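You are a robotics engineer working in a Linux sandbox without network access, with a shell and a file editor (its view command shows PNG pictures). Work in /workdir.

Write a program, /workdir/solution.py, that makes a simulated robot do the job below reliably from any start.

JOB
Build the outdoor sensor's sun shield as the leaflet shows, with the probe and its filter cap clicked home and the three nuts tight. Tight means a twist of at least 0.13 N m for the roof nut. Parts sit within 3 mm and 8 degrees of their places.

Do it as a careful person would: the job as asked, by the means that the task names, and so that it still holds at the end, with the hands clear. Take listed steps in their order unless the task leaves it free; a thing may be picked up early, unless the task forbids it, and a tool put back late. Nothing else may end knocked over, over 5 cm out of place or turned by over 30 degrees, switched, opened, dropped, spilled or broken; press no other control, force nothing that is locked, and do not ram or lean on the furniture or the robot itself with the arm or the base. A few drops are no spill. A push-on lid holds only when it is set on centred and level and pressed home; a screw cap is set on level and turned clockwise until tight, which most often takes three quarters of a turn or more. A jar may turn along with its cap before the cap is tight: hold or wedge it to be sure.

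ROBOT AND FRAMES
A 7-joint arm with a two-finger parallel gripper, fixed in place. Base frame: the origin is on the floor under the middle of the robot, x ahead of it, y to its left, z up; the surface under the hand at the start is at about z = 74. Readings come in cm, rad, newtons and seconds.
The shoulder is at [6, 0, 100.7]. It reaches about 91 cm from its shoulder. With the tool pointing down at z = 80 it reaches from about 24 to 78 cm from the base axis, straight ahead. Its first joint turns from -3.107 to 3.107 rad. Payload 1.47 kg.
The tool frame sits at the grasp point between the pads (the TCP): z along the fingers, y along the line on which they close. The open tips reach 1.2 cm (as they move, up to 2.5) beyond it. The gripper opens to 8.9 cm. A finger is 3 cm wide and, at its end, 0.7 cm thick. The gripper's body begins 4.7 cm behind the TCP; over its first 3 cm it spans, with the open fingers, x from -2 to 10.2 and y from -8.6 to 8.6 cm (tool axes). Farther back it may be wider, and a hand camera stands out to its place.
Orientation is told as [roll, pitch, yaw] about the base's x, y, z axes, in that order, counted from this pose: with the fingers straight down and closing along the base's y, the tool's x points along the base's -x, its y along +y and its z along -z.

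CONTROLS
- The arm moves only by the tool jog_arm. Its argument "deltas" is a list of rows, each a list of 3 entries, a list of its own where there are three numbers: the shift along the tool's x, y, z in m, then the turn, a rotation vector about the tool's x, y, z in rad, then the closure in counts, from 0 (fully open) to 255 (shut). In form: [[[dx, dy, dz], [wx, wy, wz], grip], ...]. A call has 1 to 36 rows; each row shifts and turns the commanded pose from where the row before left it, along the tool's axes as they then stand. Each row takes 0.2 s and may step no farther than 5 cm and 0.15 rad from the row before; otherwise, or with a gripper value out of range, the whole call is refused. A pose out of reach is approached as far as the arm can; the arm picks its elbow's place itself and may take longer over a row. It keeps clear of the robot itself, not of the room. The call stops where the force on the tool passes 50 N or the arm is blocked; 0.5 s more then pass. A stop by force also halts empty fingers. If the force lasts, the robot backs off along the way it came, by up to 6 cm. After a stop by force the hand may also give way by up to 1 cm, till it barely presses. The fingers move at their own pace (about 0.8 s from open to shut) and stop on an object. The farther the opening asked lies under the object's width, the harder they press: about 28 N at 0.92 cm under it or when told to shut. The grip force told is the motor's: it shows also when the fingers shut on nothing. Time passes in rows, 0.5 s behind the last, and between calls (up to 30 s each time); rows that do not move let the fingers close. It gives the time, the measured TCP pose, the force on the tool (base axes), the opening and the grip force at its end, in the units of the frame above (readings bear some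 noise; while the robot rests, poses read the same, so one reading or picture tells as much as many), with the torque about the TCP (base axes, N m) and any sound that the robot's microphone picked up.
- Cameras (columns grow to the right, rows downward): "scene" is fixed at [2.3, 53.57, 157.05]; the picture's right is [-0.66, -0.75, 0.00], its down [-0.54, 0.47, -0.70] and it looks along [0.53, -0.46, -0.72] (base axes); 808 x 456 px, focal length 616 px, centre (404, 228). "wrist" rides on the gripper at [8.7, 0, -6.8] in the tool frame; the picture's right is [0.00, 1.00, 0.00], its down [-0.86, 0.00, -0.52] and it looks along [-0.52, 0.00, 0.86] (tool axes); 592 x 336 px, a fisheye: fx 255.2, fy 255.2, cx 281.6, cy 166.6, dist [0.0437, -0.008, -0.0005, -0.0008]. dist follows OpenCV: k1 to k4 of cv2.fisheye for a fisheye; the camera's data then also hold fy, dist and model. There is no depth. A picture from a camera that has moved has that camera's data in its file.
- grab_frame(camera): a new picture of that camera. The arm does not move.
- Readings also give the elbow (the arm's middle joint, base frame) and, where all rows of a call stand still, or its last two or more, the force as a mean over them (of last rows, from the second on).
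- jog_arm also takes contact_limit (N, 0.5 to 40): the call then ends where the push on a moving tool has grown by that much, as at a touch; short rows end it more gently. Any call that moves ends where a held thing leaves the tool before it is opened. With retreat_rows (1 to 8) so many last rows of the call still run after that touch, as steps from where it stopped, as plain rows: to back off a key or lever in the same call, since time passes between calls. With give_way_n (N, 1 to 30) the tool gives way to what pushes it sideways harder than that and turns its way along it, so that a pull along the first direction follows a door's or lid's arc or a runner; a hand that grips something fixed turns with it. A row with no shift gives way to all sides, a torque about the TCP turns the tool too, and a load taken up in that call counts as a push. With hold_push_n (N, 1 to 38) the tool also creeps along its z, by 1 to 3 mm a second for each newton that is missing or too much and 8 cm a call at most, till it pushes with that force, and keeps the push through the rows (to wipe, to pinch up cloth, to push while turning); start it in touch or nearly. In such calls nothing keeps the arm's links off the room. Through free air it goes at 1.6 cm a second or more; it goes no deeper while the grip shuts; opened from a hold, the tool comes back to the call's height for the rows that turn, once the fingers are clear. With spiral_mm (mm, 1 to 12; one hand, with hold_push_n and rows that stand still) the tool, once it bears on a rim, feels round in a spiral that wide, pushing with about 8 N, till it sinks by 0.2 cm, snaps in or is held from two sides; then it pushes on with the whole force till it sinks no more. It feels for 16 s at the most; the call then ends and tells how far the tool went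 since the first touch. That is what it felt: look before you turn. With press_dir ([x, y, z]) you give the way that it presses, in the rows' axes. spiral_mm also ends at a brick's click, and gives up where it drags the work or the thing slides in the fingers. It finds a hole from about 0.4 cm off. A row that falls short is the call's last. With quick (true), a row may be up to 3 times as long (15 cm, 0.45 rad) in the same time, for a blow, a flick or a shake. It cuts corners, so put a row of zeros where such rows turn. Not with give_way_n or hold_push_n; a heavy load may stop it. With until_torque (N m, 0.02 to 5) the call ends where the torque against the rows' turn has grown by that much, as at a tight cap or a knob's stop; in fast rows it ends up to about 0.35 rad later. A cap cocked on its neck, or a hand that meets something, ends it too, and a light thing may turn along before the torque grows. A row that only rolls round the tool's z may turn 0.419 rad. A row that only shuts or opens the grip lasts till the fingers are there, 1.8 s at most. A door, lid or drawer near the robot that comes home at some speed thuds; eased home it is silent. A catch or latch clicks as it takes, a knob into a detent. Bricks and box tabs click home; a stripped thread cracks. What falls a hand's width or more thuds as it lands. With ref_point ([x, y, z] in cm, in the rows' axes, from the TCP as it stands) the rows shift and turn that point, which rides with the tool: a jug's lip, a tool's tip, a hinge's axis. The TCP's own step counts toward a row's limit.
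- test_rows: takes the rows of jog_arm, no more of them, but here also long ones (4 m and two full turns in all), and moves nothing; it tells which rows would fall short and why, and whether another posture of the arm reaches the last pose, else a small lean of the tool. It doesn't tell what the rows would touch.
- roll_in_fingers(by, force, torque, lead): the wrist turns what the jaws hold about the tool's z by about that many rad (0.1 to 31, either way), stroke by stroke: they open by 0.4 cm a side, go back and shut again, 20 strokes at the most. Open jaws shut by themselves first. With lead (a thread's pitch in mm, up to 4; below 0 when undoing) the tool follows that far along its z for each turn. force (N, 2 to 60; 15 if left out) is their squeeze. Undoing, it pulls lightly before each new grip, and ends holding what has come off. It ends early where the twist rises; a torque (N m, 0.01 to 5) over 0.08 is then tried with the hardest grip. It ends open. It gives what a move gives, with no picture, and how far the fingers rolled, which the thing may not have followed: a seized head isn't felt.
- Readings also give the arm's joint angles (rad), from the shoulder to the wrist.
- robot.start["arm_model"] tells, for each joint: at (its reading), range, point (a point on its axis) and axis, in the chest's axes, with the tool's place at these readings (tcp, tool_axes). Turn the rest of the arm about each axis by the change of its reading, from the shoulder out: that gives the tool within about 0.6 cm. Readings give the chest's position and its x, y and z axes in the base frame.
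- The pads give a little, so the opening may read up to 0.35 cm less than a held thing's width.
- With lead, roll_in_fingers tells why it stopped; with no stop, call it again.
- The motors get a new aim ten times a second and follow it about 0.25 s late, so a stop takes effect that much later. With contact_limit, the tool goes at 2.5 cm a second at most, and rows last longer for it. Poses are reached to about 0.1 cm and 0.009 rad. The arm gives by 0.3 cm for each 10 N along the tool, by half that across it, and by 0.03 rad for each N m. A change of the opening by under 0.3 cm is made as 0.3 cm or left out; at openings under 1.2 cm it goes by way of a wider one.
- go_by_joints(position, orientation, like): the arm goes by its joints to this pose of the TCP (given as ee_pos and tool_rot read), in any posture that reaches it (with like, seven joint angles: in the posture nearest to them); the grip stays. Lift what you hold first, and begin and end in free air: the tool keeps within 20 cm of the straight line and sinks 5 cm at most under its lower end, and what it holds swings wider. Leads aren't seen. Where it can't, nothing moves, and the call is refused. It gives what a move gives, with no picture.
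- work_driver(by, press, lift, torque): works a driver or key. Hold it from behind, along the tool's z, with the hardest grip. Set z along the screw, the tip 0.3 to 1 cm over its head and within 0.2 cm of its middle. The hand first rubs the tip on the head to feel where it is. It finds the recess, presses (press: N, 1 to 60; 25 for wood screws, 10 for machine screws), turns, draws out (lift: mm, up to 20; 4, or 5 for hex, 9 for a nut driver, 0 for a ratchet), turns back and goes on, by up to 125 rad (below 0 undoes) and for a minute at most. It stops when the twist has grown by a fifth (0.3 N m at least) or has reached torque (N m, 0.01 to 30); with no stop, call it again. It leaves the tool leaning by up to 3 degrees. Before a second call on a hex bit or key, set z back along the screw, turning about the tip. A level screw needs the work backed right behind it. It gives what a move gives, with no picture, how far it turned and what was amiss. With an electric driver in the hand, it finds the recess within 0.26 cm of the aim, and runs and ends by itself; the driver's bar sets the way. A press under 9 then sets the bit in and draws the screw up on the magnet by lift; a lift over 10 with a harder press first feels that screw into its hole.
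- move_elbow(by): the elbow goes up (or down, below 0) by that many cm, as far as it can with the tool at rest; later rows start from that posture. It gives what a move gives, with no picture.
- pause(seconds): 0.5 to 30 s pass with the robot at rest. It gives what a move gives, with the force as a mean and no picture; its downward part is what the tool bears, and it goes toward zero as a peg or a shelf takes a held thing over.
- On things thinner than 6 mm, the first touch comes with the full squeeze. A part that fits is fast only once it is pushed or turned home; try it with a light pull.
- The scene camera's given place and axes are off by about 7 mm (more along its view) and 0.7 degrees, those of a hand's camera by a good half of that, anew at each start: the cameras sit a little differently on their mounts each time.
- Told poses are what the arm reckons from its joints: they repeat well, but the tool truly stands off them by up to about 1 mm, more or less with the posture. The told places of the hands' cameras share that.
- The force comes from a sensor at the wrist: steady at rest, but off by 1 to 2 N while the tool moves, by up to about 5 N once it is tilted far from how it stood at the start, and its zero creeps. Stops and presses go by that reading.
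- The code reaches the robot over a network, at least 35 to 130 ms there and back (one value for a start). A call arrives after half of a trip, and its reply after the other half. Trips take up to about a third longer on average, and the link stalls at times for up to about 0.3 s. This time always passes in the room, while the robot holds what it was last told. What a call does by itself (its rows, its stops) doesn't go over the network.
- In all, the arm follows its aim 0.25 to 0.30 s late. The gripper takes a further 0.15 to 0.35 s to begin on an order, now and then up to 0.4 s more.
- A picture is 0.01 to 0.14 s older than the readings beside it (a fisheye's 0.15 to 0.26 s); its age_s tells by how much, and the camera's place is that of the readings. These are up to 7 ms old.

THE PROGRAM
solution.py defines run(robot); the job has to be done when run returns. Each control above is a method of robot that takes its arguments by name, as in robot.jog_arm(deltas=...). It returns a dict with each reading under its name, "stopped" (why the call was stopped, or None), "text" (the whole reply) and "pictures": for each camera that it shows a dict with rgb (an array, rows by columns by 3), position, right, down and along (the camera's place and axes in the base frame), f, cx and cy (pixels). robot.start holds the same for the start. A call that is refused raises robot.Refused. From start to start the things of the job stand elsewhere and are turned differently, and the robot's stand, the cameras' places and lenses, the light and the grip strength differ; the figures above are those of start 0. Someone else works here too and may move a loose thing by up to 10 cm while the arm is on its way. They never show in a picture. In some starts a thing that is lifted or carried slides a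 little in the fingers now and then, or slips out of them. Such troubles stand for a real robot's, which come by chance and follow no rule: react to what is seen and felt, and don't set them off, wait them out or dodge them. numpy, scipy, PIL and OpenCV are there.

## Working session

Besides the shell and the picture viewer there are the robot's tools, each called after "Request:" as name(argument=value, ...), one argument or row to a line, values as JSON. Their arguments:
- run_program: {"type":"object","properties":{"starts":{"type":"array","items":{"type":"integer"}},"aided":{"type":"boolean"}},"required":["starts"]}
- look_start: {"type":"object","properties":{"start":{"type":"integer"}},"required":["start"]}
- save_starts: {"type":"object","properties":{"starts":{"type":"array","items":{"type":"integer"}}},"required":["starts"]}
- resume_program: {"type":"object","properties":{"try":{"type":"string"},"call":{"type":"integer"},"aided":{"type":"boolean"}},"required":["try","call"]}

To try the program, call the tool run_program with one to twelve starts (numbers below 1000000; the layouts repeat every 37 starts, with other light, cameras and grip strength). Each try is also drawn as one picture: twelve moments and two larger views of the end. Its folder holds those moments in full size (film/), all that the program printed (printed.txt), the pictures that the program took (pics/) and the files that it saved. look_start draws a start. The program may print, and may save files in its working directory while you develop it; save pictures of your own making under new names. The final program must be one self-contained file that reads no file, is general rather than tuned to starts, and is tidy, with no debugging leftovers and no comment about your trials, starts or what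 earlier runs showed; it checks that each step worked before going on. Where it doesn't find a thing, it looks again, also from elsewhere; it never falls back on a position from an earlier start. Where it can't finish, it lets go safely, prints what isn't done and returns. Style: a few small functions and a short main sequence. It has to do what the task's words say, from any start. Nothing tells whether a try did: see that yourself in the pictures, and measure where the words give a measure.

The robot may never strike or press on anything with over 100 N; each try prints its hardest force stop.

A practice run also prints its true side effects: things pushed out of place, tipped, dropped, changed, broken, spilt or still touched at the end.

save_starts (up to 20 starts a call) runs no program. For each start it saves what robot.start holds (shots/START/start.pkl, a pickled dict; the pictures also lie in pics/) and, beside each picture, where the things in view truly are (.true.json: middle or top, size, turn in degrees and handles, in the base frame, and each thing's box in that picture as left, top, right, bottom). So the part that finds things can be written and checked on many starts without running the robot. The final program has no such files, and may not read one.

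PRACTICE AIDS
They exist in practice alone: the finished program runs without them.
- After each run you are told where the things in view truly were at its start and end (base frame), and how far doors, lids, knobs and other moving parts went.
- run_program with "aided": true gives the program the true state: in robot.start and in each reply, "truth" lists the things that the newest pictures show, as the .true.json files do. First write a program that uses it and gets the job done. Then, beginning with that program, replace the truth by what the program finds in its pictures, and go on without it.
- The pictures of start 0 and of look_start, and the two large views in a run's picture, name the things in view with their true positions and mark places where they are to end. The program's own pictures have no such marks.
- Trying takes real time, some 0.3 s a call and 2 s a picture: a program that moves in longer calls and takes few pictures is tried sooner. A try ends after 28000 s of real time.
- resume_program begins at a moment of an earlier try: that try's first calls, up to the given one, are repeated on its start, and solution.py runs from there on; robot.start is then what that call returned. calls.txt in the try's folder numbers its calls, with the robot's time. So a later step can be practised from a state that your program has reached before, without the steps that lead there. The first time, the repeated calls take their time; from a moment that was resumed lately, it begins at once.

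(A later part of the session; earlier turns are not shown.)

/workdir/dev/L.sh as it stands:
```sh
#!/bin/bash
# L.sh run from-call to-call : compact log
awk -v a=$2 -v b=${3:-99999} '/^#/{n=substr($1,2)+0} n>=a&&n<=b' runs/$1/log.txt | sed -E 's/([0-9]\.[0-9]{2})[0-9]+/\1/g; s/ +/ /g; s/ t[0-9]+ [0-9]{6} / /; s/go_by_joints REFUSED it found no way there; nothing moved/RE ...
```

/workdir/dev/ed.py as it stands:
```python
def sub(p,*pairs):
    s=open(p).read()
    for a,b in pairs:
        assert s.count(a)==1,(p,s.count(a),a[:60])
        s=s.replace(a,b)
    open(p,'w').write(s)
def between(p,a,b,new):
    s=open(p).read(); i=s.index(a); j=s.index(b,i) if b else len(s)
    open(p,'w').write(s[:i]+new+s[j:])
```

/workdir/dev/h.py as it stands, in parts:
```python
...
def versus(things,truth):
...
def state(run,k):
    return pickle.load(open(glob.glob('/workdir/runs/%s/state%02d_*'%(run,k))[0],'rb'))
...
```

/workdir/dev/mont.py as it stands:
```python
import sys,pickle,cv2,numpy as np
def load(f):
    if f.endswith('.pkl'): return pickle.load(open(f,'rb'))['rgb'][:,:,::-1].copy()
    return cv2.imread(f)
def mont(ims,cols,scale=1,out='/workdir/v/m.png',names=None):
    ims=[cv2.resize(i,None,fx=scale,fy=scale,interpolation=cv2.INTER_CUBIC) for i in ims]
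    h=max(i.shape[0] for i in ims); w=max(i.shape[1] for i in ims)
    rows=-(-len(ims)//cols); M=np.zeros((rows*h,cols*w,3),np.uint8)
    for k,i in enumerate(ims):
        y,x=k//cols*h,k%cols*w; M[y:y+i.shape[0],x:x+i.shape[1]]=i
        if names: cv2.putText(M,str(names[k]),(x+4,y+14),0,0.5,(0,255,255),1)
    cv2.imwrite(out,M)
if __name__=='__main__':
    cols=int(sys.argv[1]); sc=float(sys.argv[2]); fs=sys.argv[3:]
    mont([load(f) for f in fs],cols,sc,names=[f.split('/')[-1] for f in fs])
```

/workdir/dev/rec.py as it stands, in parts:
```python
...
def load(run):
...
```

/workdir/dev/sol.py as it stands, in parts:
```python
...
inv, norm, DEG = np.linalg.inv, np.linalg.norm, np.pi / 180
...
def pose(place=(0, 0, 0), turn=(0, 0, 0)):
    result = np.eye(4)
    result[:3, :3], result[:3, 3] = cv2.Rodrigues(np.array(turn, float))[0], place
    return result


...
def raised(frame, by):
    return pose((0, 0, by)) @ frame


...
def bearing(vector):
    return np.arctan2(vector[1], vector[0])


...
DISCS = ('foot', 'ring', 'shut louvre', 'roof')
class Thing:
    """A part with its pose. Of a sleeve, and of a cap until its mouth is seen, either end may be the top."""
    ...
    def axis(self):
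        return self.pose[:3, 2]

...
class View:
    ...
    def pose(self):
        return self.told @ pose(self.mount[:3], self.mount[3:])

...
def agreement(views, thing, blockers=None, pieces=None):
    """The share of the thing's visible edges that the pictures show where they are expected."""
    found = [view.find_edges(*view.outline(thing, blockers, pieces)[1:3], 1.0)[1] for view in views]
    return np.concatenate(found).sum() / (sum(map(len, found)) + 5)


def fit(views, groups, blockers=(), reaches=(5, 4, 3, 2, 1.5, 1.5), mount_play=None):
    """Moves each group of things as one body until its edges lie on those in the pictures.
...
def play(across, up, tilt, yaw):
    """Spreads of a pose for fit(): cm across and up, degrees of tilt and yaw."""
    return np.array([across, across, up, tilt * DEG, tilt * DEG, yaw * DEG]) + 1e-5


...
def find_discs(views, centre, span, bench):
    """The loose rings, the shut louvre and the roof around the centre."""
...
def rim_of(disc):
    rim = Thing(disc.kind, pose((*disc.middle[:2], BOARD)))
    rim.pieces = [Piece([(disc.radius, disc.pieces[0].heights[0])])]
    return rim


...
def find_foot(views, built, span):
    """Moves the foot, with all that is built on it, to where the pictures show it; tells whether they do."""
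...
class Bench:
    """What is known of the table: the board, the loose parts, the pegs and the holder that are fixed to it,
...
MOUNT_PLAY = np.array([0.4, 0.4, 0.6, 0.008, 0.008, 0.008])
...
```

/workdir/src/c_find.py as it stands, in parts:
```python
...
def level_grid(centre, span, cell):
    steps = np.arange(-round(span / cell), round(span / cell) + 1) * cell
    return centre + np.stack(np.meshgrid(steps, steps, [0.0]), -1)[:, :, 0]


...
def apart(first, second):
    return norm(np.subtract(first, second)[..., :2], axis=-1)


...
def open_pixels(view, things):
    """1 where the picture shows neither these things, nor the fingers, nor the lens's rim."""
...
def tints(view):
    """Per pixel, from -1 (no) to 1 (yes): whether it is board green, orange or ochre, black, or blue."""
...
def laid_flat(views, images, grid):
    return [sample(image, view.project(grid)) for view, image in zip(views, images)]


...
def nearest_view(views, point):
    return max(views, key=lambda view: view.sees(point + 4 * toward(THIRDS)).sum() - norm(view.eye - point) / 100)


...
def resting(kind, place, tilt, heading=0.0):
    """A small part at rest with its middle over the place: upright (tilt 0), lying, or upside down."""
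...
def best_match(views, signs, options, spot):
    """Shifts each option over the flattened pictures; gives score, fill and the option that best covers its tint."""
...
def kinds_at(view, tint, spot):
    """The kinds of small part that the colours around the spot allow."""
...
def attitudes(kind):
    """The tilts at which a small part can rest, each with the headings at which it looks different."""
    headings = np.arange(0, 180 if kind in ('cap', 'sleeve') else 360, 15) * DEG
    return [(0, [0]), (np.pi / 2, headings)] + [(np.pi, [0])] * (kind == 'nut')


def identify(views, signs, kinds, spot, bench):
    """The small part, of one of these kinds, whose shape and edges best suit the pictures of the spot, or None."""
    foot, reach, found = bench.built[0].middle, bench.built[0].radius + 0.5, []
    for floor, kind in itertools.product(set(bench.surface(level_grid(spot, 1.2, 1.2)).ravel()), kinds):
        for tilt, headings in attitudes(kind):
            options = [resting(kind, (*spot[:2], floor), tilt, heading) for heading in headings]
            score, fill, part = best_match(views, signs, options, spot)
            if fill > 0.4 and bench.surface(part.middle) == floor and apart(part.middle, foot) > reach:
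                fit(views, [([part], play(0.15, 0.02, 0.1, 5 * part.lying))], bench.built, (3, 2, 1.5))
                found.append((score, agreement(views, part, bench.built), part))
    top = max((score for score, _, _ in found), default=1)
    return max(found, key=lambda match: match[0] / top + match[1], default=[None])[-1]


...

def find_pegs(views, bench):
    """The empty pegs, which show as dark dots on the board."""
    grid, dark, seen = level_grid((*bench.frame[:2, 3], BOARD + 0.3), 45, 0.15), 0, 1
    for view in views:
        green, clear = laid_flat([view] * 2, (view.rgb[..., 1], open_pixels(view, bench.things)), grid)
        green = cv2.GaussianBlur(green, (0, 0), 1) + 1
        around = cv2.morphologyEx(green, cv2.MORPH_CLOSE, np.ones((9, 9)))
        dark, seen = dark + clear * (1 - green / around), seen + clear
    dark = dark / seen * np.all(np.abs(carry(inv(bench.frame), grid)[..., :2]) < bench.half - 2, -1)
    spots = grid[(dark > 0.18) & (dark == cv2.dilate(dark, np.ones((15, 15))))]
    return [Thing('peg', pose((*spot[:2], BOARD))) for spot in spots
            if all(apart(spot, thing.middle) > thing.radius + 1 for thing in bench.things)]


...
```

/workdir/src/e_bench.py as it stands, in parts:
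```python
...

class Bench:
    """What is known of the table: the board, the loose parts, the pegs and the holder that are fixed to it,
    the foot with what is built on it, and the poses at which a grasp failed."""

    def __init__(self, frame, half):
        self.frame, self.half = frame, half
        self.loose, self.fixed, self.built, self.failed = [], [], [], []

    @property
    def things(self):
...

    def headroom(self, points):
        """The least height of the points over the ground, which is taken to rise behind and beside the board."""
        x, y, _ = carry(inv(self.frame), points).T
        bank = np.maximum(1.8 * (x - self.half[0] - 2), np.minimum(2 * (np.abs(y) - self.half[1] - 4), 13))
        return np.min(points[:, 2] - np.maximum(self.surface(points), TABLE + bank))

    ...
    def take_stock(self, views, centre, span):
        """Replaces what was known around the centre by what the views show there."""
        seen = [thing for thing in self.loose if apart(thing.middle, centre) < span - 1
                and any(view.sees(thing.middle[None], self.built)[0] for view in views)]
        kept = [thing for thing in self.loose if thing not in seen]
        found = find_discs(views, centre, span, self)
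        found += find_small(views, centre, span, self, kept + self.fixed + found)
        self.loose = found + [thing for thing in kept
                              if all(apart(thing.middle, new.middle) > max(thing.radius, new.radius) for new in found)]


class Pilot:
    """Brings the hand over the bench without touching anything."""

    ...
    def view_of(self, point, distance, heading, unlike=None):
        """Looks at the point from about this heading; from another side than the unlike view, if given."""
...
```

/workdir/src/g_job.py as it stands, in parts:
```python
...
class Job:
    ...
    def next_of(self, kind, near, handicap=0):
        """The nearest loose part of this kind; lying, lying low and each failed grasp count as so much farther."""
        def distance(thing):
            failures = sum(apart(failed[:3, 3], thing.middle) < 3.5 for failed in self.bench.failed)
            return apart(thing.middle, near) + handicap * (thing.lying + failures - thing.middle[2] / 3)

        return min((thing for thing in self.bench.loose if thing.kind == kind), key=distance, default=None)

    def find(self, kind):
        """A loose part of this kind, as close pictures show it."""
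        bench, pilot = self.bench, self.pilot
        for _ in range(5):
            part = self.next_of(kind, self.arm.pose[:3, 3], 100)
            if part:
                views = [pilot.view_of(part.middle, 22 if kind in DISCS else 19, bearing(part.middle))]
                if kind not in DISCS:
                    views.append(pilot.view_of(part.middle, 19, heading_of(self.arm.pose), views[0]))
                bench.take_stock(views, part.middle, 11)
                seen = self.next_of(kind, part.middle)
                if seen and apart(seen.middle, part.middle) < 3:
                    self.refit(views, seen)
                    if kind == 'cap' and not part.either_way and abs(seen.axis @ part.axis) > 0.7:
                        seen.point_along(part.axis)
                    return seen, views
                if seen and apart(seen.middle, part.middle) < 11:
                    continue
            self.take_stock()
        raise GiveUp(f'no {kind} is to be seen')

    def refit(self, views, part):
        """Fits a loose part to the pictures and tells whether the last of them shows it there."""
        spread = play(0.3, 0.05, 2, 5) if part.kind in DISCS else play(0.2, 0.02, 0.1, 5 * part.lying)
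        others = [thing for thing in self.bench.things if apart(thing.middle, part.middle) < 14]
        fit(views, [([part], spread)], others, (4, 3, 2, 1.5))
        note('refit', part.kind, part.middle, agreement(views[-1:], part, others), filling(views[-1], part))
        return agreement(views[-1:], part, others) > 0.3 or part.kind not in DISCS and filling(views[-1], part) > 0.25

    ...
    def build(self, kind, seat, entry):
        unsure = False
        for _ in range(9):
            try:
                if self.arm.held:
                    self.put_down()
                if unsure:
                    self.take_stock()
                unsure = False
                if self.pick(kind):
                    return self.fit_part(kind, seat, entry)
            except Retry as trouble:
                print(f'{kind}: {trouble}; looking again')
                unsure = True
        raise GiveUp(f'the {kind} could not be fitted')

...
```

```bash
cd /workdir && cat dev/dry.py && cat dev/t65.py && cat dev/rp.py && cat dev/h.py
```

```text
"""dry run of the control flow on a kinematic stand-in (no pictures)"""
from h import *
import sol
from t8 import world
class Fake:
    class Refused(Exception): pass
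    def __init__(s,arm): s.arm=arm; s.T=arm.pose.copy(); s.j=arm.joints.copy(); s.w=8.89; s.n=0; s.width=None
    def out(s,**k):
        s.n+=1; s.sw=getattr(s,'sw',0)+(sys._getframe(4).f_code.co_name=='swing'); j=s.arm.solve(s.T,s.j)
        if j is None: print('   UNREACHABLE',s.T[:3,3],[f.name for f in __import__('traceback').extract_stack()[-6:-2]])
        else: s.j=j
        return {'joint angles':s.j,'width':s.w,'ft_force':[0,0,0],'moment':[0,0,0],'ee_pos':s.T[:3,3].copy(),'tool_rot':Rotation.from_matrix((s.T@hand(np.pi).T)[:3,:3]).as_euler('xyz'),'stopped':None,**k}
    def jog_arm(s,deltas,**k):
        for d,w,g in deltas:
            assert norm(d)<=.0501 and norm(w)<=.15; s.T=s.T@pose(np.array(d)*100,w)
            s.w=8.89*(1-g/255)
            if sys._getframe(3).f_code.co_name=='swing': j=s.arm.solve(s.T,s.j); s.j=s.j if j is None else j
            if g==255: s.w=s.width or 0
        return s.out(heard='snap' if sys._getframe(4).f_code.co_name=='press' and sys._getframe(5).f_code.co_name=='push_in' else None)
    def go_by_joints(s,position,orientation,like):
        if os.environ.get('R'): raise s.Refused
        s.T=pose(position,Rotation.from_euler('xyz',orientation).as_rotvec())@hand(np.pi); s.j=np.array(like); return s.out()
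    def roll_in_fingers(s,**k): return {**s.out(),'stopped':'rose to the torque asked for'}
for i in map(int,sys.argv[1:]):
    arm,b=world(i); job=Job.__new__(Job); job.arm,job.bench,job.pilot,job.rounds=arm,b,Pilot(arm,b),0; F=arm.robot=Fake(arm); t0=time.process_time(); log=[]
    arm.look=lambda:None
    job.refit=lambda *a:True; job.see_held=lambda v:None; job.see_foot=lambda *a:True; job.has_caught=lambda:True
    def fm(v,c): c.either_way=False
    sol.find_mouth=fm; sol.note=(lambda *w: print('  ',*[np.round(x,2) if isinstance(x,(float,np.ndarray)) else x for x in w])) if os.environ.get('V') else lambda *w: log.append(w[0]+str(np.round(w[3:],0)) if w[0]=='put' else 'D%d'%w[1] if w[0]=='detour' else '') 
    def find(kind):
        p=job.next_of(kind,arm.pose[:3,3],100)
        job.pilot.view_of(p.middle,22 if kind in DISCS else 19,bearing(p.middle)); return p,[None]
    job.find=find; hv=job.hover
    def hover(k):
        p,g=hv(k); F.width=g.width; return p,g
    job.hover=hover
    def seated(): arm.rise(6); job.look_at_foot(); return True
    job.is_seated=seated; job.take_stock=lambda:(job.survey(),job.look_at_foot())
    F.log=lambda *a:print('  ',*a); F.truth=[{'name':'shield roof','centre':[60,0,76],'yaw':0,'tilt':0}]; rng=np.random.default_rng(i)
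    if os.environ.get('P'):
        exec(open('/workdir/dev/faults.py').read()); b.take_stock=lambda *a:None
        try:
            for name in os.environ['P'].split(','): globals()[name](job,F,rng)
        except Done: continue
    for st in leaflet()[:int(os.environ.get('U',99))]:
        if not job.next_of(st[0],arm.pose[:3,3]): log.append('(no %s)'%st[0]); b.built.append(Thing(st[0],job.foot.pose@st[1])); continue
        try: job.build(*st)
        except GiveUp as e: log.append('GIVEUP %s'%e); break
    job.withdraw()
    print(i,F.n,F.sw,'%.0fs'%(time.process_time()-t0),*[l for l in log if l],flush=True)
from h import *
import sol
if os.environ.get('V'): sol.note=lambda *w: print('      ',*[np.round(x,2) if not isinstance(x,str) else x for x in w])
def cmp(discs,T,views,only=None):
    out=[]; used=set()
    for u in T:
        k=NAMES[u['name']]
        if k not in DISCS[1:] or only is not None and apart(u['centre'],only)>7: continue
        odd=u['centre'][2]!=76.2 or u['tilt']
        d=min(discs,key=lambda d:norm(d.middle-u['centre']),default=None)
        if d is None or norm(d.middle-u['centre'])>2: out.append('MISS(%s t%d %s)'%(k[:2],u['tilt'],u['centre'])); continue
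        used.add(id(d)); m=carry(d.pose,(0,0,1.2)); e=norm(m-u['centre']); t=np.arccos(min(1,d.axis[2]))/DEG; y=wrap(bearing(d.pose[:3,0])-(u['yaw']+90)*DEG,120*DEG)/DEG
        if odd or e>.4 or d.kind!=k or abs(y)>8 or t>4: out.append('%s%s e%.1f t%.0f/%d y%.0f a%.2f'%(k[:2],'' if d.kind==k else '=>'+d.kind[:2].upper(),e,t,u['tilt'],y,agreement([nearest_view(views,d.middle)],d,[])))
    out+=['GHOST(%s %s)'%(d.kind,d.middle.round(1)) for d in discs if id(d) not in used and min(norm(d.middle-u['centre']) for u in T if NAMES[u['name']] in DISCS[1:])>2]
    return ' | '.join(out)
for s in map(int,sys.argv[1:]):
    job,vs,T=pickle.load(open('/workdir/data/discs%d.pkl'%s,'rb')); b=job.bench; t0=time.process_time()
    D=find_discs(vs[:5],b.frame[:3,3],55,b); print(s,'survey %.0fs'%(time.process_time()-t0),cmp(D,T,vs[:5]),flush=True)
    for v in vs[6:]:
        if v.tool[2,3]<BOARD+11.5 and 0: continue
        aim=v.eye+carry(v.tool,(-0.36,0,0.933))*22-v.tool[:3,3]*22
        if abs(aim[2]-BOARD-2)>1.3: continue
        t0=time.process_time(); D=find_discs([v],aim,11,b); print('   close',v.n,'%.0fs'%(time.process_time()-t0),cmp(D,T,[v],aim),flush=True)
"""rp.until(run, call, code): replays a run with the code that made it up to a call; caches and gives (job, step). Pickled classes resolve to the CURRENT sol."""
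import sys,pickle,importlib.util,os,subprocess,glob
sys.path.insert(0,'/workdir/dev')
from rec import load
def snap(run,calls):
    spec=importlib.util.spec_from_file_location('sol','/workdir/old/sol%s.py'%run[:3]); sol=importlib.util.module_from_spec(spec); sys.modules['sol']=sol; spec.loader.exec_module(sol)
    class Stop(BaseException): pass
    R=load(run); sts=sorted(glob.glob('/workdir/runs/%s/state*'%run)); calls=sorted(calls)
    class Replay:
        class Refused(Exception): pass
        def __init__(s): s.start=R[0][2]; s.n=0
        def __getattr__(s,name):
            def call(**k):
                if s.n in calls: save(s.n)
                if s.n>=calls[-1]: raise Stop
                s.n+=1; nm,_,o=R[s.n]; assert nm==name,(s.n,nm,name)
                if isinstance(o,str): raise s.Refused(o)
                return o
            return call
    def save(n):
        job.arm.robot=None; pickle.dump((job,k),open('/workdir/data/%s_%d.pkl'%(run,n),'wb')); job.arm.robot=r
    r=Replay(); sol.print=lambda *a:None
    job,k,r.n,_=[s for s in (pickle.load(open(f,'rb')) for f in sts) if s[2]<=calls[0]][-1]; job.arm.robot=r; first=k
    try:
        for k,st in list(enumerate(sol.leaflet()))[first:]:
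            if k>first: job.arm.rise(0)
            job.build(*st)
    except Stop: pass
    except Exception as e: print(run,r.n,repr(e)); save(r.n)
def at(run,*calls):
    """job states just before the call after each of these calls"""
    need=[c for c in calls if not os.path.exists('/workdir/data/%s_%d.pkl'%(run,c))]
    if need: subprocess.run([sys.executable,__file__,run,*map(str,need)])
    out=[pickle.load(open('/workdir/data/%s_%d.pkl'%(run,c),'rb'))[0] for c in calls]
    return out if len(out)>1 else out[0]
if __name__=='__main__': snap(sys.argv[1],list(map(int,sys.argv[2:])))
import sys,glob,pickle,types,os,time
sys.path[:0]=['/workdir/dev','/workdir']
def build():
    src=''.join(open(f).read() for f in sorted(glob.glob('/workdir/src/[a-z]_*.py'))); t='/workdir/dev/sol%d.tmp'%os.getpid(); open(t,'w').write(src); os.replace(t,'/workdir/dev/sol.py')
build()
from sol import *
from mont import mont
np.set_printoptions(suppress=True,linewidth=170,precision=3)
def old(f,mount):
    d=pickle.load(open('/workdir/runs/'+f+'.pkl','rb')); T=np.eye(4)
    if 'R' in d: T[:3,:3]=d['R']; T[:3,3]=d['p']
    else: T[:3,:3]=np.column_stack([d['right'],d['down'],d['along']]); T=View(d).told@inv(CAM)
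    v=View(d,mount,T,d.get('width',8.89)); v.truth=d.get('truth'); return v
CAM=pose((8.7,0,-6.8)); CAM[:3,:3]=np.array([[0,1,0],[-.8555,0,-.5179],[-.5179,0,.8555]]).T
def draw(v,things,at=None,half=60,scale=4,blockers=(),reach=1.5):
    im=np.uint8(v.rgb[:,:,::-1]); 
    if at is None: o=np.zeros(2,int)
    else:
        o=np.round(v.project(np.array(at,float))).astype(int)-half; im=cv2.copyMakeBorder(im,*[600]*4,0)[o[1]+600:o[1]+600+2*half,o[0]+600:o[0]+600+2*half]
    im=cv2.resize(im,None,fx=scale,fy=scale,interpolation=cv2.INTER_CUBIC)
    for t in things:
        P,uv,n,_=v.outline(t,[*things,*blockers]); e,c=v.find_edges(uv,n,reach)
        for p,ee,cc in zip((uv-o+.5)*scale-.5,e,c):
            cv2.circle(im,(int(round(p[0])),int(round(p[1]))),1 if scale>2 else 0,(0,0,255) if cc<.3 else (0,255,0) if abs(ee)<.5 else (0,200,255),-1)
    return im
def show(t): return '%s %s yaw %.1f axis %s'%(t.kind,t.pose[:3,3],bearing(t.pose[:3,0])/DEG,t.axis)
def dims(V,things,blockers,reach=2):
    """per-circle (radius,height) refinement over several things of one kind"""
    R={}
    for d in things:
      for v in V:
        for j,pc in enumerate(d.pieces):
            P,uv,n,pull=v.outline(d,blockers,[pc]); e,c=v.find_edges(uv,n,reach); L=carry(inv(d.pose),P)-pc.at; r=np.hypot(L[:,0],L[:,1]); out=unit(L*[1,1,0])@d.pose[:3,:3].T
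            C=[*zip(pc.radii,pc.heights),(pc.bore,pc.heights[-1]),(pc.bore,pc.heights[0])]
            for k in range(len(P)):
                key=[(rr,hh) for rr,hh in C if abs(r[k]-rr)<1e-3 and abs(L[k,2]-hh)<1e-4] or [(round(r[k],2),-1)]
                R.setdefault((j>0,)+key[0],[]).append((pull[k]@out[k],pull[k]@d.axis,e[k],c[k]))
    for k,x in sorted(R.items()):
        x=np.array(x); w=x[:,3].copy()
        for it in range(6):
            s=np.linalg.solve((x[:,:2].T*w)@x[:,:2]+np.eye(2),(x[:,:2].T*w)@x[:,2]); w=x[:,3]/(1+((x[:,2]-x[:,:2]@s)/.5)**2)
        print('  ',d.kind,np.array(k[1:]),'->',k[1:]+s,'n',len(x),'clear %.2f'%x[:,3].mean(),'mad %.2f'%np.median(np.abs(x[:,2]-x[:,:2]@s)))
from rec import load
def views_of(run,mount=None):
    """wrist views of a recorded run, with .n (call number) and .truth"""
    R=load(run); mount=np.zeros(6) if mount is None else mount; V=[]; last=None; truth=[]
    for n,(name,k,o) in enumerate(R):
        if isinstance(o,str): continue
        if 'ee_pos' in o: last=o
        for t in o.get('truth',[]):
            if not any(u['name']==t['name'] and norm(np.subtract(u['centre'],t['centre']))<.3 for u in truth): truth.append(t)
        if name in('start','grab_frame') and 'wrist' in o['pictures']:
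            T=pose(last['ee_pos'],Rotation.from_euler('xyz',last['tool_rot']).as_rotvec())@hand(np.pi)
            v=View(o['pictures']['wrist'],mount,T,last['width']); v.n=n; V.append(v)
    return V,View(R[0][2]['pictures']['scene']),truth
NAMES={'shield foot':'foot','louvre ring':'ring','shut louvre':'shut louvre','shield roof':'roof','sensor probe':'probe','filter cap':'cap','roof sleeve':'sleeve','roof nut':'nut'}
def versus(things,truth):
    out=[]
    for t in things:
        c=[u for u in truth if NAMES.get(u['name'])==t.kind]
        m=carry(t.pose,(0,0,max(p.heights[-1] for p in t.pieces)/2))
        u=min(c,key=lambda u:norm(m-u['centre'])) if c else None
        if u is None or norm(m-u['centre'])>1.5: out.append('%s?%s'%(t.kind,m.round(1))); continue
        s='%s%s'%(t.kind[:2],(10*(m-u['centre'])).round().astype(int))
        if t.kind in DISCS: s+='%+.0f'%(wrap(bearing(t.pose[:3,0])-(u['yaw']+90)*DEG,120*DEG)/DEG)
        tilt=np.arccos(np.clip(t.axis[2],-1,1))/DEG
        if tilt>3 or u['tilt']: s+=' T%.0f/%.0f'%(tilt,u['tilt'])
        out.append(s)
    return ' '.join(out)
class Replay:
    """feeds recorded replies back in order"""
    class Refused(Exception): pass
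    def __init__(s,run,at=0): s.R=load(run); s.start=s.R[0][2]; s.n=at
    def __getattr__(s,name):
        def call(**k):
            s.n+=1; nm,_,o=s.R[s.n]; assert nm==name,(s.n,nm,name)
            if isinstance(o,str): raise s.Refused(o)
            return o
        return call
def state(run,k):
    return pickle.load(open(glob.glob('/workdir/runs/%s/state%02d_*'%(run,k))[0],'rb'))
def at_call(run,n,mount):
    """the wrist view of call n and the truth that came with it"""
    R=load(run); last=[o for _,_,o in R[:n+1] if not isinstance(o,str) and 'ee_pos' in o][-1]; o=R[n][2]
    T=pose(last['ee_pos'],Rotation.from_euler('xyz',last['tool_rot']).as_rotvec())@hand(np.pi)
    return View(o['pictures']['wrist'],mount,T,last['width']),o.get('truth',[])
def pics(run,what,step=None):
    """call numbers of the pictures taken by a function, within a step"""
    out=[]; k=-1
    for l in open('/workdir/runs/%s/log.txt'%run):
        if l.startswith('== step'): k=int(l.split()[2])
        w=l.split()
        if len(w)>2 and w[1]=='pic' and w[2].startswith(what) and step in(None,k): out.append(int(w[0][1:]))
    return out
def flat(v,c,a,lu=1.8,lw=1.3):
    """picture laid on the plane through a part's axis, with mm ticks"""
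    c=np.array(c,float); s=unit(np.cross(a,v.eye-c)); u=np.arange(-lu,lu,.01); w=np.arange(-lw,lw,.01)
    g=c+u[None,:,None]*a+w[:,None,None]*s
    im=np.uint8(np.clip(cv2.remap(v.rgb,np.float32(v.project(g)),None,cv2.INTER_CUBIC)/255,0,1)**.7*255)[:,:,::-1].copy()
    for k in range(0,len(u),10): cv2.line(im,(k,0),(k,14 if (k-round(lu*100))%50==0 else 6),(0,255,255))
    for k in range(0,len(w),10): cv2.line(im,(0,k),(14 if (k-round(lw*100))%50==0 else 6,k),(0,255,255))
    return im
def sightings(name,runs,far=24):
    out=[]
    for run in runs:
        m=state(run,0)[0].arm.mount; R=load(run); last=None
        for n,(a,b,o) in enumerate(R):
            if isinstance(o,str): continue
            if 'ee_pos' in o: last=o
            if a=='grab_frame' and 'wrist' in o['pictures']:
                T=pose(last['ee_pos'],Rotation.from_euler('xyz',last['tool_rot']).as_rotvec())@hand(np.pi); v=View(o['pictures']['wrist'],m,T,last['width']); v.n=n; v.run=run
                out+=[(v,t) for t in o.get('truth',[]) if t['name']==name and norm(v.eye-t['centre'])<far]
    return out
```

```bash
cd /workdir && cat dev/main.py dev/rec.py && ls data | grep surv_
```

```text
"""development wrapper: records, logs, saves and restores the job's state"""
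import sys,os,pickle,traceback,time,glob,json
sys.path.insert(0,'/workdir/dev')
import sol
from sol import *
from rec import Rec
np.set_printoptions(suppress=True,linewidth=200,precision=2)
def run(robot):
    cfg=json.load(open('/workdir/dev/cfg.json')); robot=Rec(robot); first=0; robot.end=time.time()+60*cfg.get('minutes',120)
    sol.note=lambda *w: robot.log('   >',*[round(float(x),2) if isinstance(x,(float,np.floating)) else x for x in w])
    sol.print=lambda *w: (print(*w),robot.log('   !!',*w))
    t0=time.process_time()
    if cfg.get('quick_nuts'):
        roll=robot.roll_in_fingers
        robot.roll_in_fingers=lambda **k: {**roll(**{**k,'by':2.5}),'stopped':'torque asked for'}
    try:
        if robot.start['time']>1:
            job,first,robot.n,_=pickle.load(open(glob.glob('/workdir/runs/%s/state%02d_*'%tuple(cfg['state']))[0],'rb')); job.arm.robot=robot
            job.arm.__dict__.setdefault('clicks',0); job.__dict__.setdefault('rounds',1); job.bench.__dict__.setdefault('failed',[]); job.arm.read(robot.start)
            for t,st in zip(job.bench.built[1:],leaflet()): t.pose[2,3]=job.foot.pose[2,3]+st[1][2,3]
        else:
            job=Job(robot); job.get_to_know(); robot.log('   > mount',job.arm.mount*[1,1,1,100,100,100],[t.kind for t in job.bench.loose])
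        me=min(IDS.items(),key=lambda i:norm(np.subtract(i[0],robot.start['ee_pos'])))[1] if 'IDS' in globals() else -1
        plan=cfg.get('plan',{}).get(me,[]); robot.log('   > me',me,plan); rng=np.random.default_rng(me+cfg.get('seed',0))
        if 'quick' in plan:
            roll=robot.roll_in_fingers; robot.roll_in_fingers=lambda **k: {**roll(**{**k,'by':2.5}),'stopped':'torque asked for'}
        for name in plan:
            if name!='quick': globals()[name](job,robot,rng)
        for k,step in list(enumerate(leaflet()))[first:cfg.get('until',99)]:
            job.arm.rise(0); job.arm.robot=None
            pickle.dump((job,k,robot.n,job.arm.reply['ee_pos']),open('state%02d_c%d_t%.1f.pkl'%(k,robot.n-1,job.arm.reply['time']),'wb')); job.arm.robot=robot
            robot.log('== step',k,step[0],'cpu %.0f'%(time.process_time()-t0))
            if k in cfg.get('skip',[]): continue
            job.build(*step)
            if robot.truth: robot.log('   T',[(t['name'][-6:],t['centre'],t['tilt']) for t in robot.truth if apart(t['centre'],job.foot.middle)<5 and (step[0].split()[-1] in t['name'] or 'foot' in t['name'])][-4:])
        job.withdraw(); print('done',job.arm.reply['time'])
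    except Exception:
        tb=traceback.format_exc(); robot.log(tb); print(tb.splitlines()[-1])
"""recording proxy used while developing"""
import pickle,time,traceback,numpy as np
class Rec:
    def __init__(s,r):
        s.r=r; s.start=r.start; s.Refused=r.Refused; s.f=open('rec00.pkl','wb'); s.part=0; s.lg=open('log.txt','w'); s.n=0; s.t=0; s.truth=None; s.end=time.time()+1e6; s.dump('start',{},r.start)
    def dump(s,name,k,o):
        if s.f.tell()>30e6: s.part+=1; s.f=open('rec%02d.pkl'%s.part,'wb')
        pickle.dump((name,k,o),s.f); s.f.flush()
    def log(s,*a): print(*a,file=s.lg,flush=True)
    def __getattr__(s,name):
        def call(**k):
            s.n+=1
            if time.time()>s.end: raise TimeoutError('wall clock guard')
            try: o=getattr(s.r,name)(**k)
            except s.r.Refused as e:
                s.dump(name,k,str(e)); s.log('#%d'%s.n,name,'REFUSED',str(e)[:200],k); raise
            s.dump(name,k,dict(o)); s.truth=o.get('truth',s.truth)
            who='<'.join(f.name for f in traceback.extract_stack()[-2:-7:-1] if f.name not in('<genexpr>','slide','rise','swing','look'))
            if name=='grab_frame': s.log('#%d'%s.n,'pic',who); return o
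            std={'stopped','text','time','ee_pos','tool_rot','ft_force','moment','width','grip_force','joint angles','elbow',"joints allow a turn about the tool's z of",'chest position','chest axes','truth','pictures','mean force'}
            s.log('#%d'%s.n,name[:3],who,'t%.0f'%o['time'],time.strftime('%H%M%S'),o['ee_pos'],'F',o['ft_force'],'w',o['width'],(o['stopped'] or '')[:70],{k[:14]:str(v)[:90] for k,v in o.items() if k not in std and not k.startswith('stop')} or '',*[l for l in o['text'].split('\n') if ':' not in l])
            return o
        return call
def load(run):
    import glob
    out=[]
    for p in sorted(glob.glob('/workdir/runs/%s/rec*.pkl'%run)):
        f=open(p,'rb')
        while True:
            try: out.append(pickle.load(f))
            except (EOFError,pickle.UnpicklingError): break
    return out
surv_021_start13.pkl
surv_021_start14.pkl
surv_021_start15.pkl
surv_021_start16.pkl
surv_021_start17.pkl
surv_021_start20.pkl
surv_021_start22.pkl
surv_021_start26.pkl
surv_021_start27.pkl
surv_021_start29.pkl
surv_021_start33.pkl
surv_021_start35.pkl
```

```bash
cd /workdir && cat > dev/t66.py <<'EOF'
"""first surveys of a batch: get_to_know's vision with the new find_discs vs truth"""
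from h import *
np.set_printoptions(precision=2)
for f in sorted(glob.glob('/workdir/data/surv_0*.pkl'))[int(sys.argv[1])::2]:
    run=os.path.basename(f)[5:-4]
    n,step,cur=pickle.load(open(f,'rb'))[0]
    if step: continue
    V=[v for v,_ in cur]; truth=[]; m=np.zeros(6)
    for v,tr in cur:
        v.rgb=np.float32(v.rgb); v.mount=m; truth+=[t for t in tr if not any(u['name']==t['name'] and norm(np.subtract(u['centre'],t['centre']))<.3 for u in truth)]
    j=state(run,0)[0]; old_mount=j.arm.mount; b=Bench(j.bench.frame,j.bench.half); t0=time.process_time()
    built=[Thing('foot',b.frame.copy())]
    D0=find_discs(V,b.frame[:3,3],50,b); rims=[rim_of(d) for d in D0]; t1=time.process_time()-t0
    fit(V,[([r],play(1,0,0,0)) for r in rims],(),(12,10,8,6,4,3),MOUNT_PLAY*1.5)
    ok=find_foot(V,built,30); b.built=built
    level=[d for d in find_discs(V,b.frame[:3,3],50,b)+built if d.axis[2]>.995]
    fit(V,[([d],play(.5,0,0,3)) for d in level],built,(4,3,2,1.5,1.5),MOUNT_PLAY)
    D=find_discs(V,b.frame[:3,3],55,b)
    print(run,'%.0f/%.0fs'%(t1,time.process_time()-t0),len(D0),ok,len(level),len(D),(m-old_mount)*[1,1,1,100,100,100],' '.join(w for w in versus(D,truth).replace('[ ','[').split('xxxx') if '?' in w or 'T' in w),flush=True)
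EOF
(python3 dev/t66.py 0 > /tmp/t66a.txt 2>&1 &) ; python3 dev/t66.py 1 > /tmp/t66b.txt 2>&1; sleep 20; cat /tmp/t66a.txt /tmp/t66b.txt
```

```text
021_start13 12/36s 9 True 9 8 [-0.01 -0.01 -0.17 -0.4   0.07  0.08] 
021_start15 6/28s 9 True 9 8 [-0.01 -0.09 -0.09 -0.44 -0.04 -0.04] 
021_start17 19/40s 9 True 9 8 [-0.02 -0.13 -0.13 -0.49  0.07  0.04] 
021_start22 10/31s 9 True 9 8 [-0.01 -0.1  -0.09 -0.5   0.12  0.09] 
021_start27 9/29s 9 True 9 8 [ 0.03 -0.03 -0.06 -0.28 -0.24 -0.16] 
021_start33 6/26s 9 True 9 8 [ 0.01 -0.07 -0.07 -0.47 -0.06 -0.04] 
021_start14 10/30s 9 True 9 8 [-0.    0.01 -0.13 -0.25  0.06  0.02] 
021_start16 7/26s 9 True 9 8 [ 0.04 -0.05 -0.1  -0.5  -0.09 -0.07] 
021_start20 10/31s 9 True 9 8 [ 0.04 -0.03 -0.1  -0.3  -0.08 -0.06] 
021_start26 20/47s 9 True 9 8 [ 0.04 -0.02 -0.08 -0.18 -0.02 -0.02] 
021_start29 12/33s 9 True 8 8 [ 0.01 -0.11 -0.12 -0.49 -0.12 -0.09] ri[1 0 0]+0 ri[1 0 0]-0 ri[1 0 0]+0 ri[1 0 0]+0 ri[0 -1  2]+0 T8/8 ri[1 0 0]+0 sh[1 -1  0]-0 ro[1 0 0]+1
021_start35 10/28s 9 True 9 8 [-0.07 -0.04 -0.1  -0.25  0.05  0.06] 
```

```bash
cd /workdir && cat > dev/t67.py <<'EOF'
from h import *
import importlib.util
spec=importlib.util.spec_from_file_location('sol24','/workdir/old/sol024.py'); o=importlib.util.module_from_spec(spec); spec.loader.exec_module(o)
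np.set_printoptions(precision=2)
for f in sorted(glob.glob('/workdir/data/surv_0*.pkl'))[:5]:
    run=os.path.basename(f)[5:-4]
    n,step,cur=pickle.load(open(f,'rb'))[0]
    V=[v for v,_ in cur]; truth=[]; m=np.zeros(6)
    for v,tr in cur:
        v.rgb=np.float32(v.rgb); v.mount=m
    j=state(run,0)[0]; old_mount=j.arm.mount; b=Bench(j.bench.frame,j.bench.half); t0=time.process_time()
    built=[Thing('foot',b.frame.copy())]
    D0=o.find_discs(V,b.frame[:3,3],50,b); rims=[rim_of(d) for d in D0]; t1=time.process_time()-t0
    fit(V,[([r],play(1,0,0,0)) for r in rims],(),(12,10,8,6,4,3),MOUNT_PLAY*1.5)
    ok=find_foot(V,built,30); b.built=built
    level=[d for d in o.find_discs(V,b.frame[:3,3],50,b)+built if d.axis[2]>.995]
    fit(V,[([d],play(.5,0,0,3)) for d in level],built,(4,3,2,1.5,1.5),MOUNT_PLAY)
    print(run,'%.0f/%.0fs'%(t1,time.process_time()-t0),len(D0),ok,len(level),(m-old_mount)*[1,1,1,100,100,100],flush=True)
EOF
python3 dev/t67.py
```

```text
021_start13 3/19s 8 True 9 [-0.02 -0.01 -0.17 -0.4   0.08  0.08]
021_start14 2/16s 9 True 9 [-0.   -0.   -0.12 -0.26  0.05  0.02]
021_start15 3/17s 8 True 9 [-0.01 -0.1  -0.08 -0.47 -0.05 -0.03]
021_start16 2/15s 9 True 9 [ 0.04 -0.05 -0.1  -0.5  -0.09 -0.07]
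021_start17 2/14s 8 True 9 [-0.02 -0.13 -0.12 -0.49  0.08  0.05]
```

```bash
cd /workdir && for f in runs/02[0145]_start*/log.txt; do grep -H -B1 'slipped' $f | grep -v '!!' | grep -v '^--' | sed 's/runs.//; s/.log.txt//' | cut -c1-150 | paste - <(grep -h 'slipped' $f | cut -c6-14); done | grep -v '^\s*$'
```

```text
021_start15-#42 jog follow<travel t95 052858 [55.1, -10.02, 102.47] F [0.7, 0.8, -0.4] w 0.0 stopped in row 4: the held thing left the tool; the comma	 probe: i
021_start29-#408 jog follow<travel t675 061433 [65.67, 5.37, 90.82] F [-0.1, 0.1, 0.9] w 0.0 stopped in row 6: the held thing left the tool; the comma	 sleeve: 
021_start29-#697 go_ travel<put_down<build<run t1252 070003 [57.08, -32.58, 82.8] F [-1.5, -1.4, -0.6] w 0.0 the held thing left the tool; the command	 nut: it 
024_start12-#545 go_ travel<approach<thread_on<set_on t865 094540 [55.56, -16.56, 103.65] F [1.5, 3.3, 4.6] w 0.0 the held thing left the tool; the co	 roof: it
024_start21-#577 jog follow<travel t974 094902 [47.65, -20.31, 88.22] F [-0.2, 0.0, -0.2] w 0.0 stopped in row 3: the held thing left the tool; the co	 nut: it 
024_start24-#159 jog follow<travel t290 090110 [53.81, 9.04, 99.7] F [-0.5, 0.1, -0.3] w 0.0  	 ring: it
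024_start24-#613 jog follow<travel t1210 103309 [60.78, -20.57, 94.92] F [-0.1, 0.9, 0.6] w 0.0 stopped in row 7: the held thing left the tool; the co	 nut: it 
024_start25-#90 go_ travel<put_down<build<run t163 085236 [71.12, -12.33, 83.03] F [0.2, 0.0, -0.2] w 0.0 the held thing left the tool; the commanded 	 cap: it 
024_start25-#766 jog follow<travel t1598 111412 [54.9, -30.61, 103.68] F [1.2, -0.2, 0.9] w 0.0 stopped in row 11: the held thing left the tool; the c	 nut: it 
024_start30-#463 jog follow<pick t762 093846 [65.7, 5.43, 79.68] F [0.0, 0.5, -0.4] w 0.0 stopped in row 4: the held thing left the tool; the commande	 sleeve: 
024_start32-#342 jog follow<travel t556 092154 [54.07, -35.54, 95.06] F [0.8, 0.0, 0.0] w 0.0  	 shut lou
024_start6-#430 jog follow<travel t703 093217 [55.47, 4.83, 89.1] F [-0.2, -0.7, 0.1] w 0.0 stopped in row 4: the held thing left the tool; the comman	 sleeve: 
025_start2-#215 go_ travel<put_down<tow_virtual<run t466 123420 [61.25, -9.06, 99.67] F [0.6, 1.3, -0.9] w 0.0 the held thing left the tool; the comma	it slippe
025_start2:   X it slipped out of the fingers	
025_start4-#229 jog follow<pick t505 123545 [65.66, -12.95, 79.57] F [0.8, 0.0, -1.1] w 0.0 stopped in row 4: the held thing left the tool; the comman	it slippe
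025_start4:   X it slipped out of the fingers	
```

```bash
cd /workdir && for f in runs/0{17,20,21,24,25}_start*/log.txt; do python3 - $f <<'EOF'
import sys,re,numpy as np
L=[l for l in open(sys.argv[1]) if l.startswith('#') and ' pic ' not in l and 'REFUSED' not in l]
rows=[]
for l in L:
    m=re.match(r'#(\d+) (\w+) (\S*) t(\d+) \d+ \[(.*?)\] F \[.*?\] w ([\d.]+)',l)
    if m: rows.append((int(m[1]),m[3],int(m[4]),np.array(eval(m[5])),float(m[6]),l))
for i,r in enumerate(rows):
    if i and r[4]<.1 and rows[i-1][4]>.4 and 'grip' not in r[1]:
        j=max(k for k in range(i) if 'grip<pick' in rows[k][1]); d=sum(np.linalg.norm(rows[k+1][3]-rows[k][3]) for k in range(j,i))
        print(sys.argv[1][5:-8],r[0],'w',rows[i-1][4],'dt',r[2]-rows[j][2],'path %.0f'%d,'horiz %.0f'%np.linalg.norm((r[3]-rows[j][3])[:2]),'up %.0f'%(r[3]-rows[j][3])[2],r[1][:40])
EOF
done; dev/L.sh 024_start12 538 548
```

```text
017_start9 517 w 4.08 dt 3 path 4 horiz 0 up 4 travel<put_down<build<run
#538 jog follow<creep<pick [59.48,-30.26,78.85] F [-0.1,0.9,0.0] w 3.16 
#539 jog follow<creep<pick [59.65,-30.33,78.93] F [-0.2,1.0,0.1] w 3.16 
#540 jog follow<grip [59.65,-30.32,78.93] F [0.1,1.2,0.1] w 1.56 
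#541 jog follow<pick [59.67,-30.26,80.42] F [-0.5,0.7,-0.6] w 1.56 
#542 jog follow<pick [59.65,-30.29,82.9] F [-0.1,1.0,-0.7] w 1.56 
 > held False 0.6 [ 0.04 -0.06 0.18] 0.09 0.6 [ 0.04 -0.06 0.18] 0.18
#544 jog follow<travel [59.7,-30.32,93.0] F [-0.2,0.9,-0.5] w 1.56 
#545 go_ travel<approach<thread_on<set_on [55.56,-16.56,103.65] F [1.5,3.3,4.6] w 0.0 the held thing left the tool; the commanded pose is now the measured o {'heard': 'thud'}
 !! roof: it slipped out of the fingers; looking again
#546 go_ travel<view_of<survey<take_stock [64.39,-13.09,105.46] F [-0.2,1.1,-0.3] w 0.0 
#548 go_ travel<view_of<survey<take_stock [63.6,3.28,103.62] F [0.2,0.6,-0.3] w 0.0 Traceback (most recent call last):
  File "<stdin>", line 9, in <module>
ValueError: max() iterable argument is empty
Traceback (most recent call last):
  File "<stdin>", line 9, in <module>
ValueError: max() iterable argument is empty
Traceback (most recent call last):
  File "<stdin>", line 9, in <module>
ValueError: max() iterable argument is empty
Traceback (most recent call last):
  File "<stdin>", line 9, in <module>
ValueError: max() iterable argument is empty
Traceback (most recent call last):
  File "<stdin>", line 9, in <module>
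ValueError: max() iterable argument is empty
Traceback (most recent call last):
  File "<stdin>", line 9, in <module>
ValueError: max() iterable argument is empty
Traceback (most recent call last):
  File "<stdin>", line 9, in <module>
ValueError: max() iterable argument is empty
Traceback (most recent call last):
  File "<stdin>", line 9, in <module>
ValueError: max() iterable argument is empty
Traceback (most recent call last):
  File "<stdin>", line 9, in <module>
ValueError: max() iterable argument is empty
Traceback (most recent call last):
  File "<stdin>", line 9, in <module>
ValueError: max() iterable argument is empty
Traceback (most recent call last):
  File "<stdin>", line 9, in <module>
ValueError: max() iterable argument is empty
```

```bash
cd /workdir && for f in runs/0{20,21,24,25}_start*/log.txt; do python3 - $f <<'EOF'
import sys,re,numpy as np
L=[l for l in open(sys.argv[1]) if l.startswith('#') and ' pic ' not in l and 'REFUSED' not in l]
rows=[]
for l in L:
    m=re.match(r'#(\d+) (\w+) (\S*) t(\d+) \d+ \[(.*?)\] F \[.*?\] w ([\d.]+)',l)
    if m: rows.append((int(m[1]),m[3],int(m[4]),np.array(eval(m[5])),float(m[6]),l))
for i,r in enumerate(rows):
    if i and r[4]<.1 and rows[i-1][4]>.4 and 'grip' not in r[1]:
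        j=max(k for k in range(i) if rows[k][1]=='follow<grip'); d=sum(np.linalg.norm(rows[k+1][3]-rows[k][3]) for k in range(j,i))
        print(sys.argv[1][5:-8],r[0],'w',rows[i-1][4],'dt',r[2]-rows[j][2],'path %.0f'%d,'horiz %.0f'%np.linalg.norm((r[3]-rows[j][3])[:2]),'up %.0f'%(r[3]-rows[j][3])[2],r[1][:40])
EOF
done
```

```text
021_start15 42 w 1.41 dt 13 path 46 horiz 14 up 23 follow<travel
021_start29 408 w 1.22 dt 5 path 13 horiz 0 up 13 follow<travel
021_start29 697 w 2.08 dt 14 path 9 horiz 1 up 5 travel<put_down<build<run
024_start12 545 w 1.56 dt 7 path 32 horiz 14 up 25 travel<approach<thread_on<set_on
024_start21 577 w 2.08 dt 5 path 10 horiz 0 up 10 follow<travel
024_start24 159 w 2.27 dt 7 path 21 horiz 0 up 21 follow<travel
024_start24 613 w 2.05 dt 5 path 16 horiz 0 up 16 follow<travel
024_start25 90 w 1.6 dt 8 path 13 horiz 6 up 5 travel<put_down<build<run
024_start25 766 w 2.08 dt 5 path 25 horiz 0 up 25 follow<travel
024_start30 463 w 1.21 dt 2 path 2 horiz 0 up 2 follow<pick
024_start32 342 w 3.66 dt 7 path 16 horiz 0 up 16 follow<travel
024_start6 430 w 1.2 dt 5 path 11 horiz 0 up 11 follow<travel
025_start2 215 w 1.8 dt 9 path 34 horiz 11 up 22 travel<put_down<tow_virtual<run
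025_start4 229 w 1.89 dt 1 path 1 horiz 0 up 1 follow<pick
```

```bash
cd /workdir && cp -r src old/src_ctx10 && python3 - <<'EOF'
import sys; sys.path.insert(0,'dev')
from ed import sub,between
between('src/c_find.py','def identify(','def find_pegs(','''def identify(views, signs, kinds, spot, ground):
    """The small part, of one of these kinds, whose shape and edges best suit the pictures of the spot, or None."""
    found = []
    for floor, kind in itertools.product(set(ground.surface(level_grid(spot, 1.2, 1.2)).ravel()), kinds):
        for tilt, headings in attitudes(kind):
            options = [resting(kind, (*spot[:2], floor), tilt, heading) for heading in headings]
            score, fill, part = best_match(views, signs, options, spot)
            if fill > 0.4 and ground.surface(part.middle) == floor and ground.has_room(part):
                fit(views, [([part], play(0.15, 0.02, 0.1, 5 * part.lying))], ground.built, (3, 2, 1.5))
                found.append((score, agreement(views, part, ground.built), part))
    top = max((score for score, _, _ in found), default=1)
    return max(found, key=lambda match: match[0] / top + match[1], default=[None])[-1]


def find_small(views, centre, span, ground, known):
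    """The probe, the cap, the sleeves and the nuts around the centre, on the bench or on the deck."""
    grid, things = level_grid((*centre[:2], ground.frame[2, 3] + 0.3), span, 0.2), []
    inside = (apart(grid, centre) < span) & (ground.beyond(grid) < 0)
    for tint in ('warm', 'black'):
        hidden = ground.built + (known + things) * (tint == 'black')
        signs = [tints(view)[tint] * open_pixels(view, hidden) for view in views]
        votes = cv2.GaussianBlur(sum(laid_flat(views, signs, grid)), (0, 0), 1.5) * inside
        for _ in range(16):
            if votes.max() < 0.3:
                break
            spot = grid[np.unravel_index(votes.argmax(), votes.shape)]
            votes[apart(grid, spot) < 1] = 0
            part = identify(views, signs, kinds_at(nearest_view(views, spot), tint, spot), spot, ground)
            if part:
                things.append(part)
                signs = [sign * open_pixels(view, [part]) for view, sign in zip(views, signs)]
                votes = np.minimum(votes, cv2.GaussianBlur(sum(laid_flat(views, signs, grid)), (0, 0), 1.5))
    return things


''')
sub('src/e_bench.py',('''class Bench:
''','''class Deck:
    """The top of the stack as a ground of its own: the shut louvre may catch a sleeve that falls, the roof a nut."""

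    def __init__(self, built):
        disc = [thing for thing in built if thing.kind in DISCS][-1]
        self.catches, self.piece = {'shut louvre': 'sleeve', 'roof': 'nut'}.get(disc.kind), disc.pieces[0]
        self.frame, self.built = raised(disc.pose, self.piece.heights[1] + 0.1), built[built.index(disc) + 1:]

    def surface(self, points):
        boss = apart(points, self.frame[:3, 3]) < self.piece.radii[-1]
        return self.frame[2, 3] + boss * (self.piece.heights[-1] - self.piece.heights[1])

    def beyond(self, points):
        return apart(points, self.frame[:3, 3]) - self.piece.radii[1]

    def has_room(self, part):
        return part.kind == self.catches and all(apart(part.middle, other.middle) > 1 for other in self.built)


class Bench:
'''),('''    def headroom(self''','''    def has_room(self, part):
        return apart(part.middle, self.built[0].middle) > self.built[0].radius + 0.4

    def headroom(self'''),('''max(thing.radius, new.radius) for new in found)]
''','''max(thing.radius, new.radius) for new in found)]
        deck = Deck(self.built)
        if deck.catches and sum(thing.kind == deck.catches for thing in self.things) < 3:
            self.loose += find_small(views, deck.frame[:3, 3], 5, deck, [])
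'''))
sub('src/g_job.py',('''        for _ in range(5):
            part = self.next_of(kind, self.arm.pose[:3, 3], 100)
            if part:
                views = [pilot.view_of(part.middle, 22 if kind in DISCS else 19, bearing(part.middle))]
''','''        for turn in (0, 1, -1, 2, -2):
            part = self.next_of(kind, self.arm.pose[:3, 3], 100)
            if part:
                views = [pilot.view_of(part.middle, 22 if kind in DISCS else 19, bearing(part.middle) + turn)]
'''),('''        spread = play(0.3, 0.05, 2, 5) if part.kind in DISCS else play(0.2, 0.02, 0.1, 5 * part.lying)
''','''        propped = part.pose[2, 3] > self.bench.surface(part.middle) + 0.15
        spread = play(0.3, 0.05 + 0.25 * propped, 2, 5) if part.kind in DISCS else play(0.2, 0.02, 0.1, 5 * part.lying)
'''),('for _ in range(9):','for _ in range(12):'))
EOF
grep -n "loose\b" src/e_bench.py | head; python3 dev/mk.py final
```

```text
25:    """What is known of the table: the board, the loose parts, the pegs and the holder that are fixed to it,
30:        self.loose, self.fixed, self.built, self.failed = [], [], [], []
34:        return self.loose + self.fixed + self.built
106:        seen = [thing for thing in self.loose if apart(thing.middle, centre) < span - 1
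108:        kept = [thing for thing in self.loose if thing not in seen]
111:        self.loose = found + [thing for thing in kept
115:            self.loose += find_small(views, deck.frame[:3, 3], 5, deck, [])
run 26 1521 lines, longest 120
```

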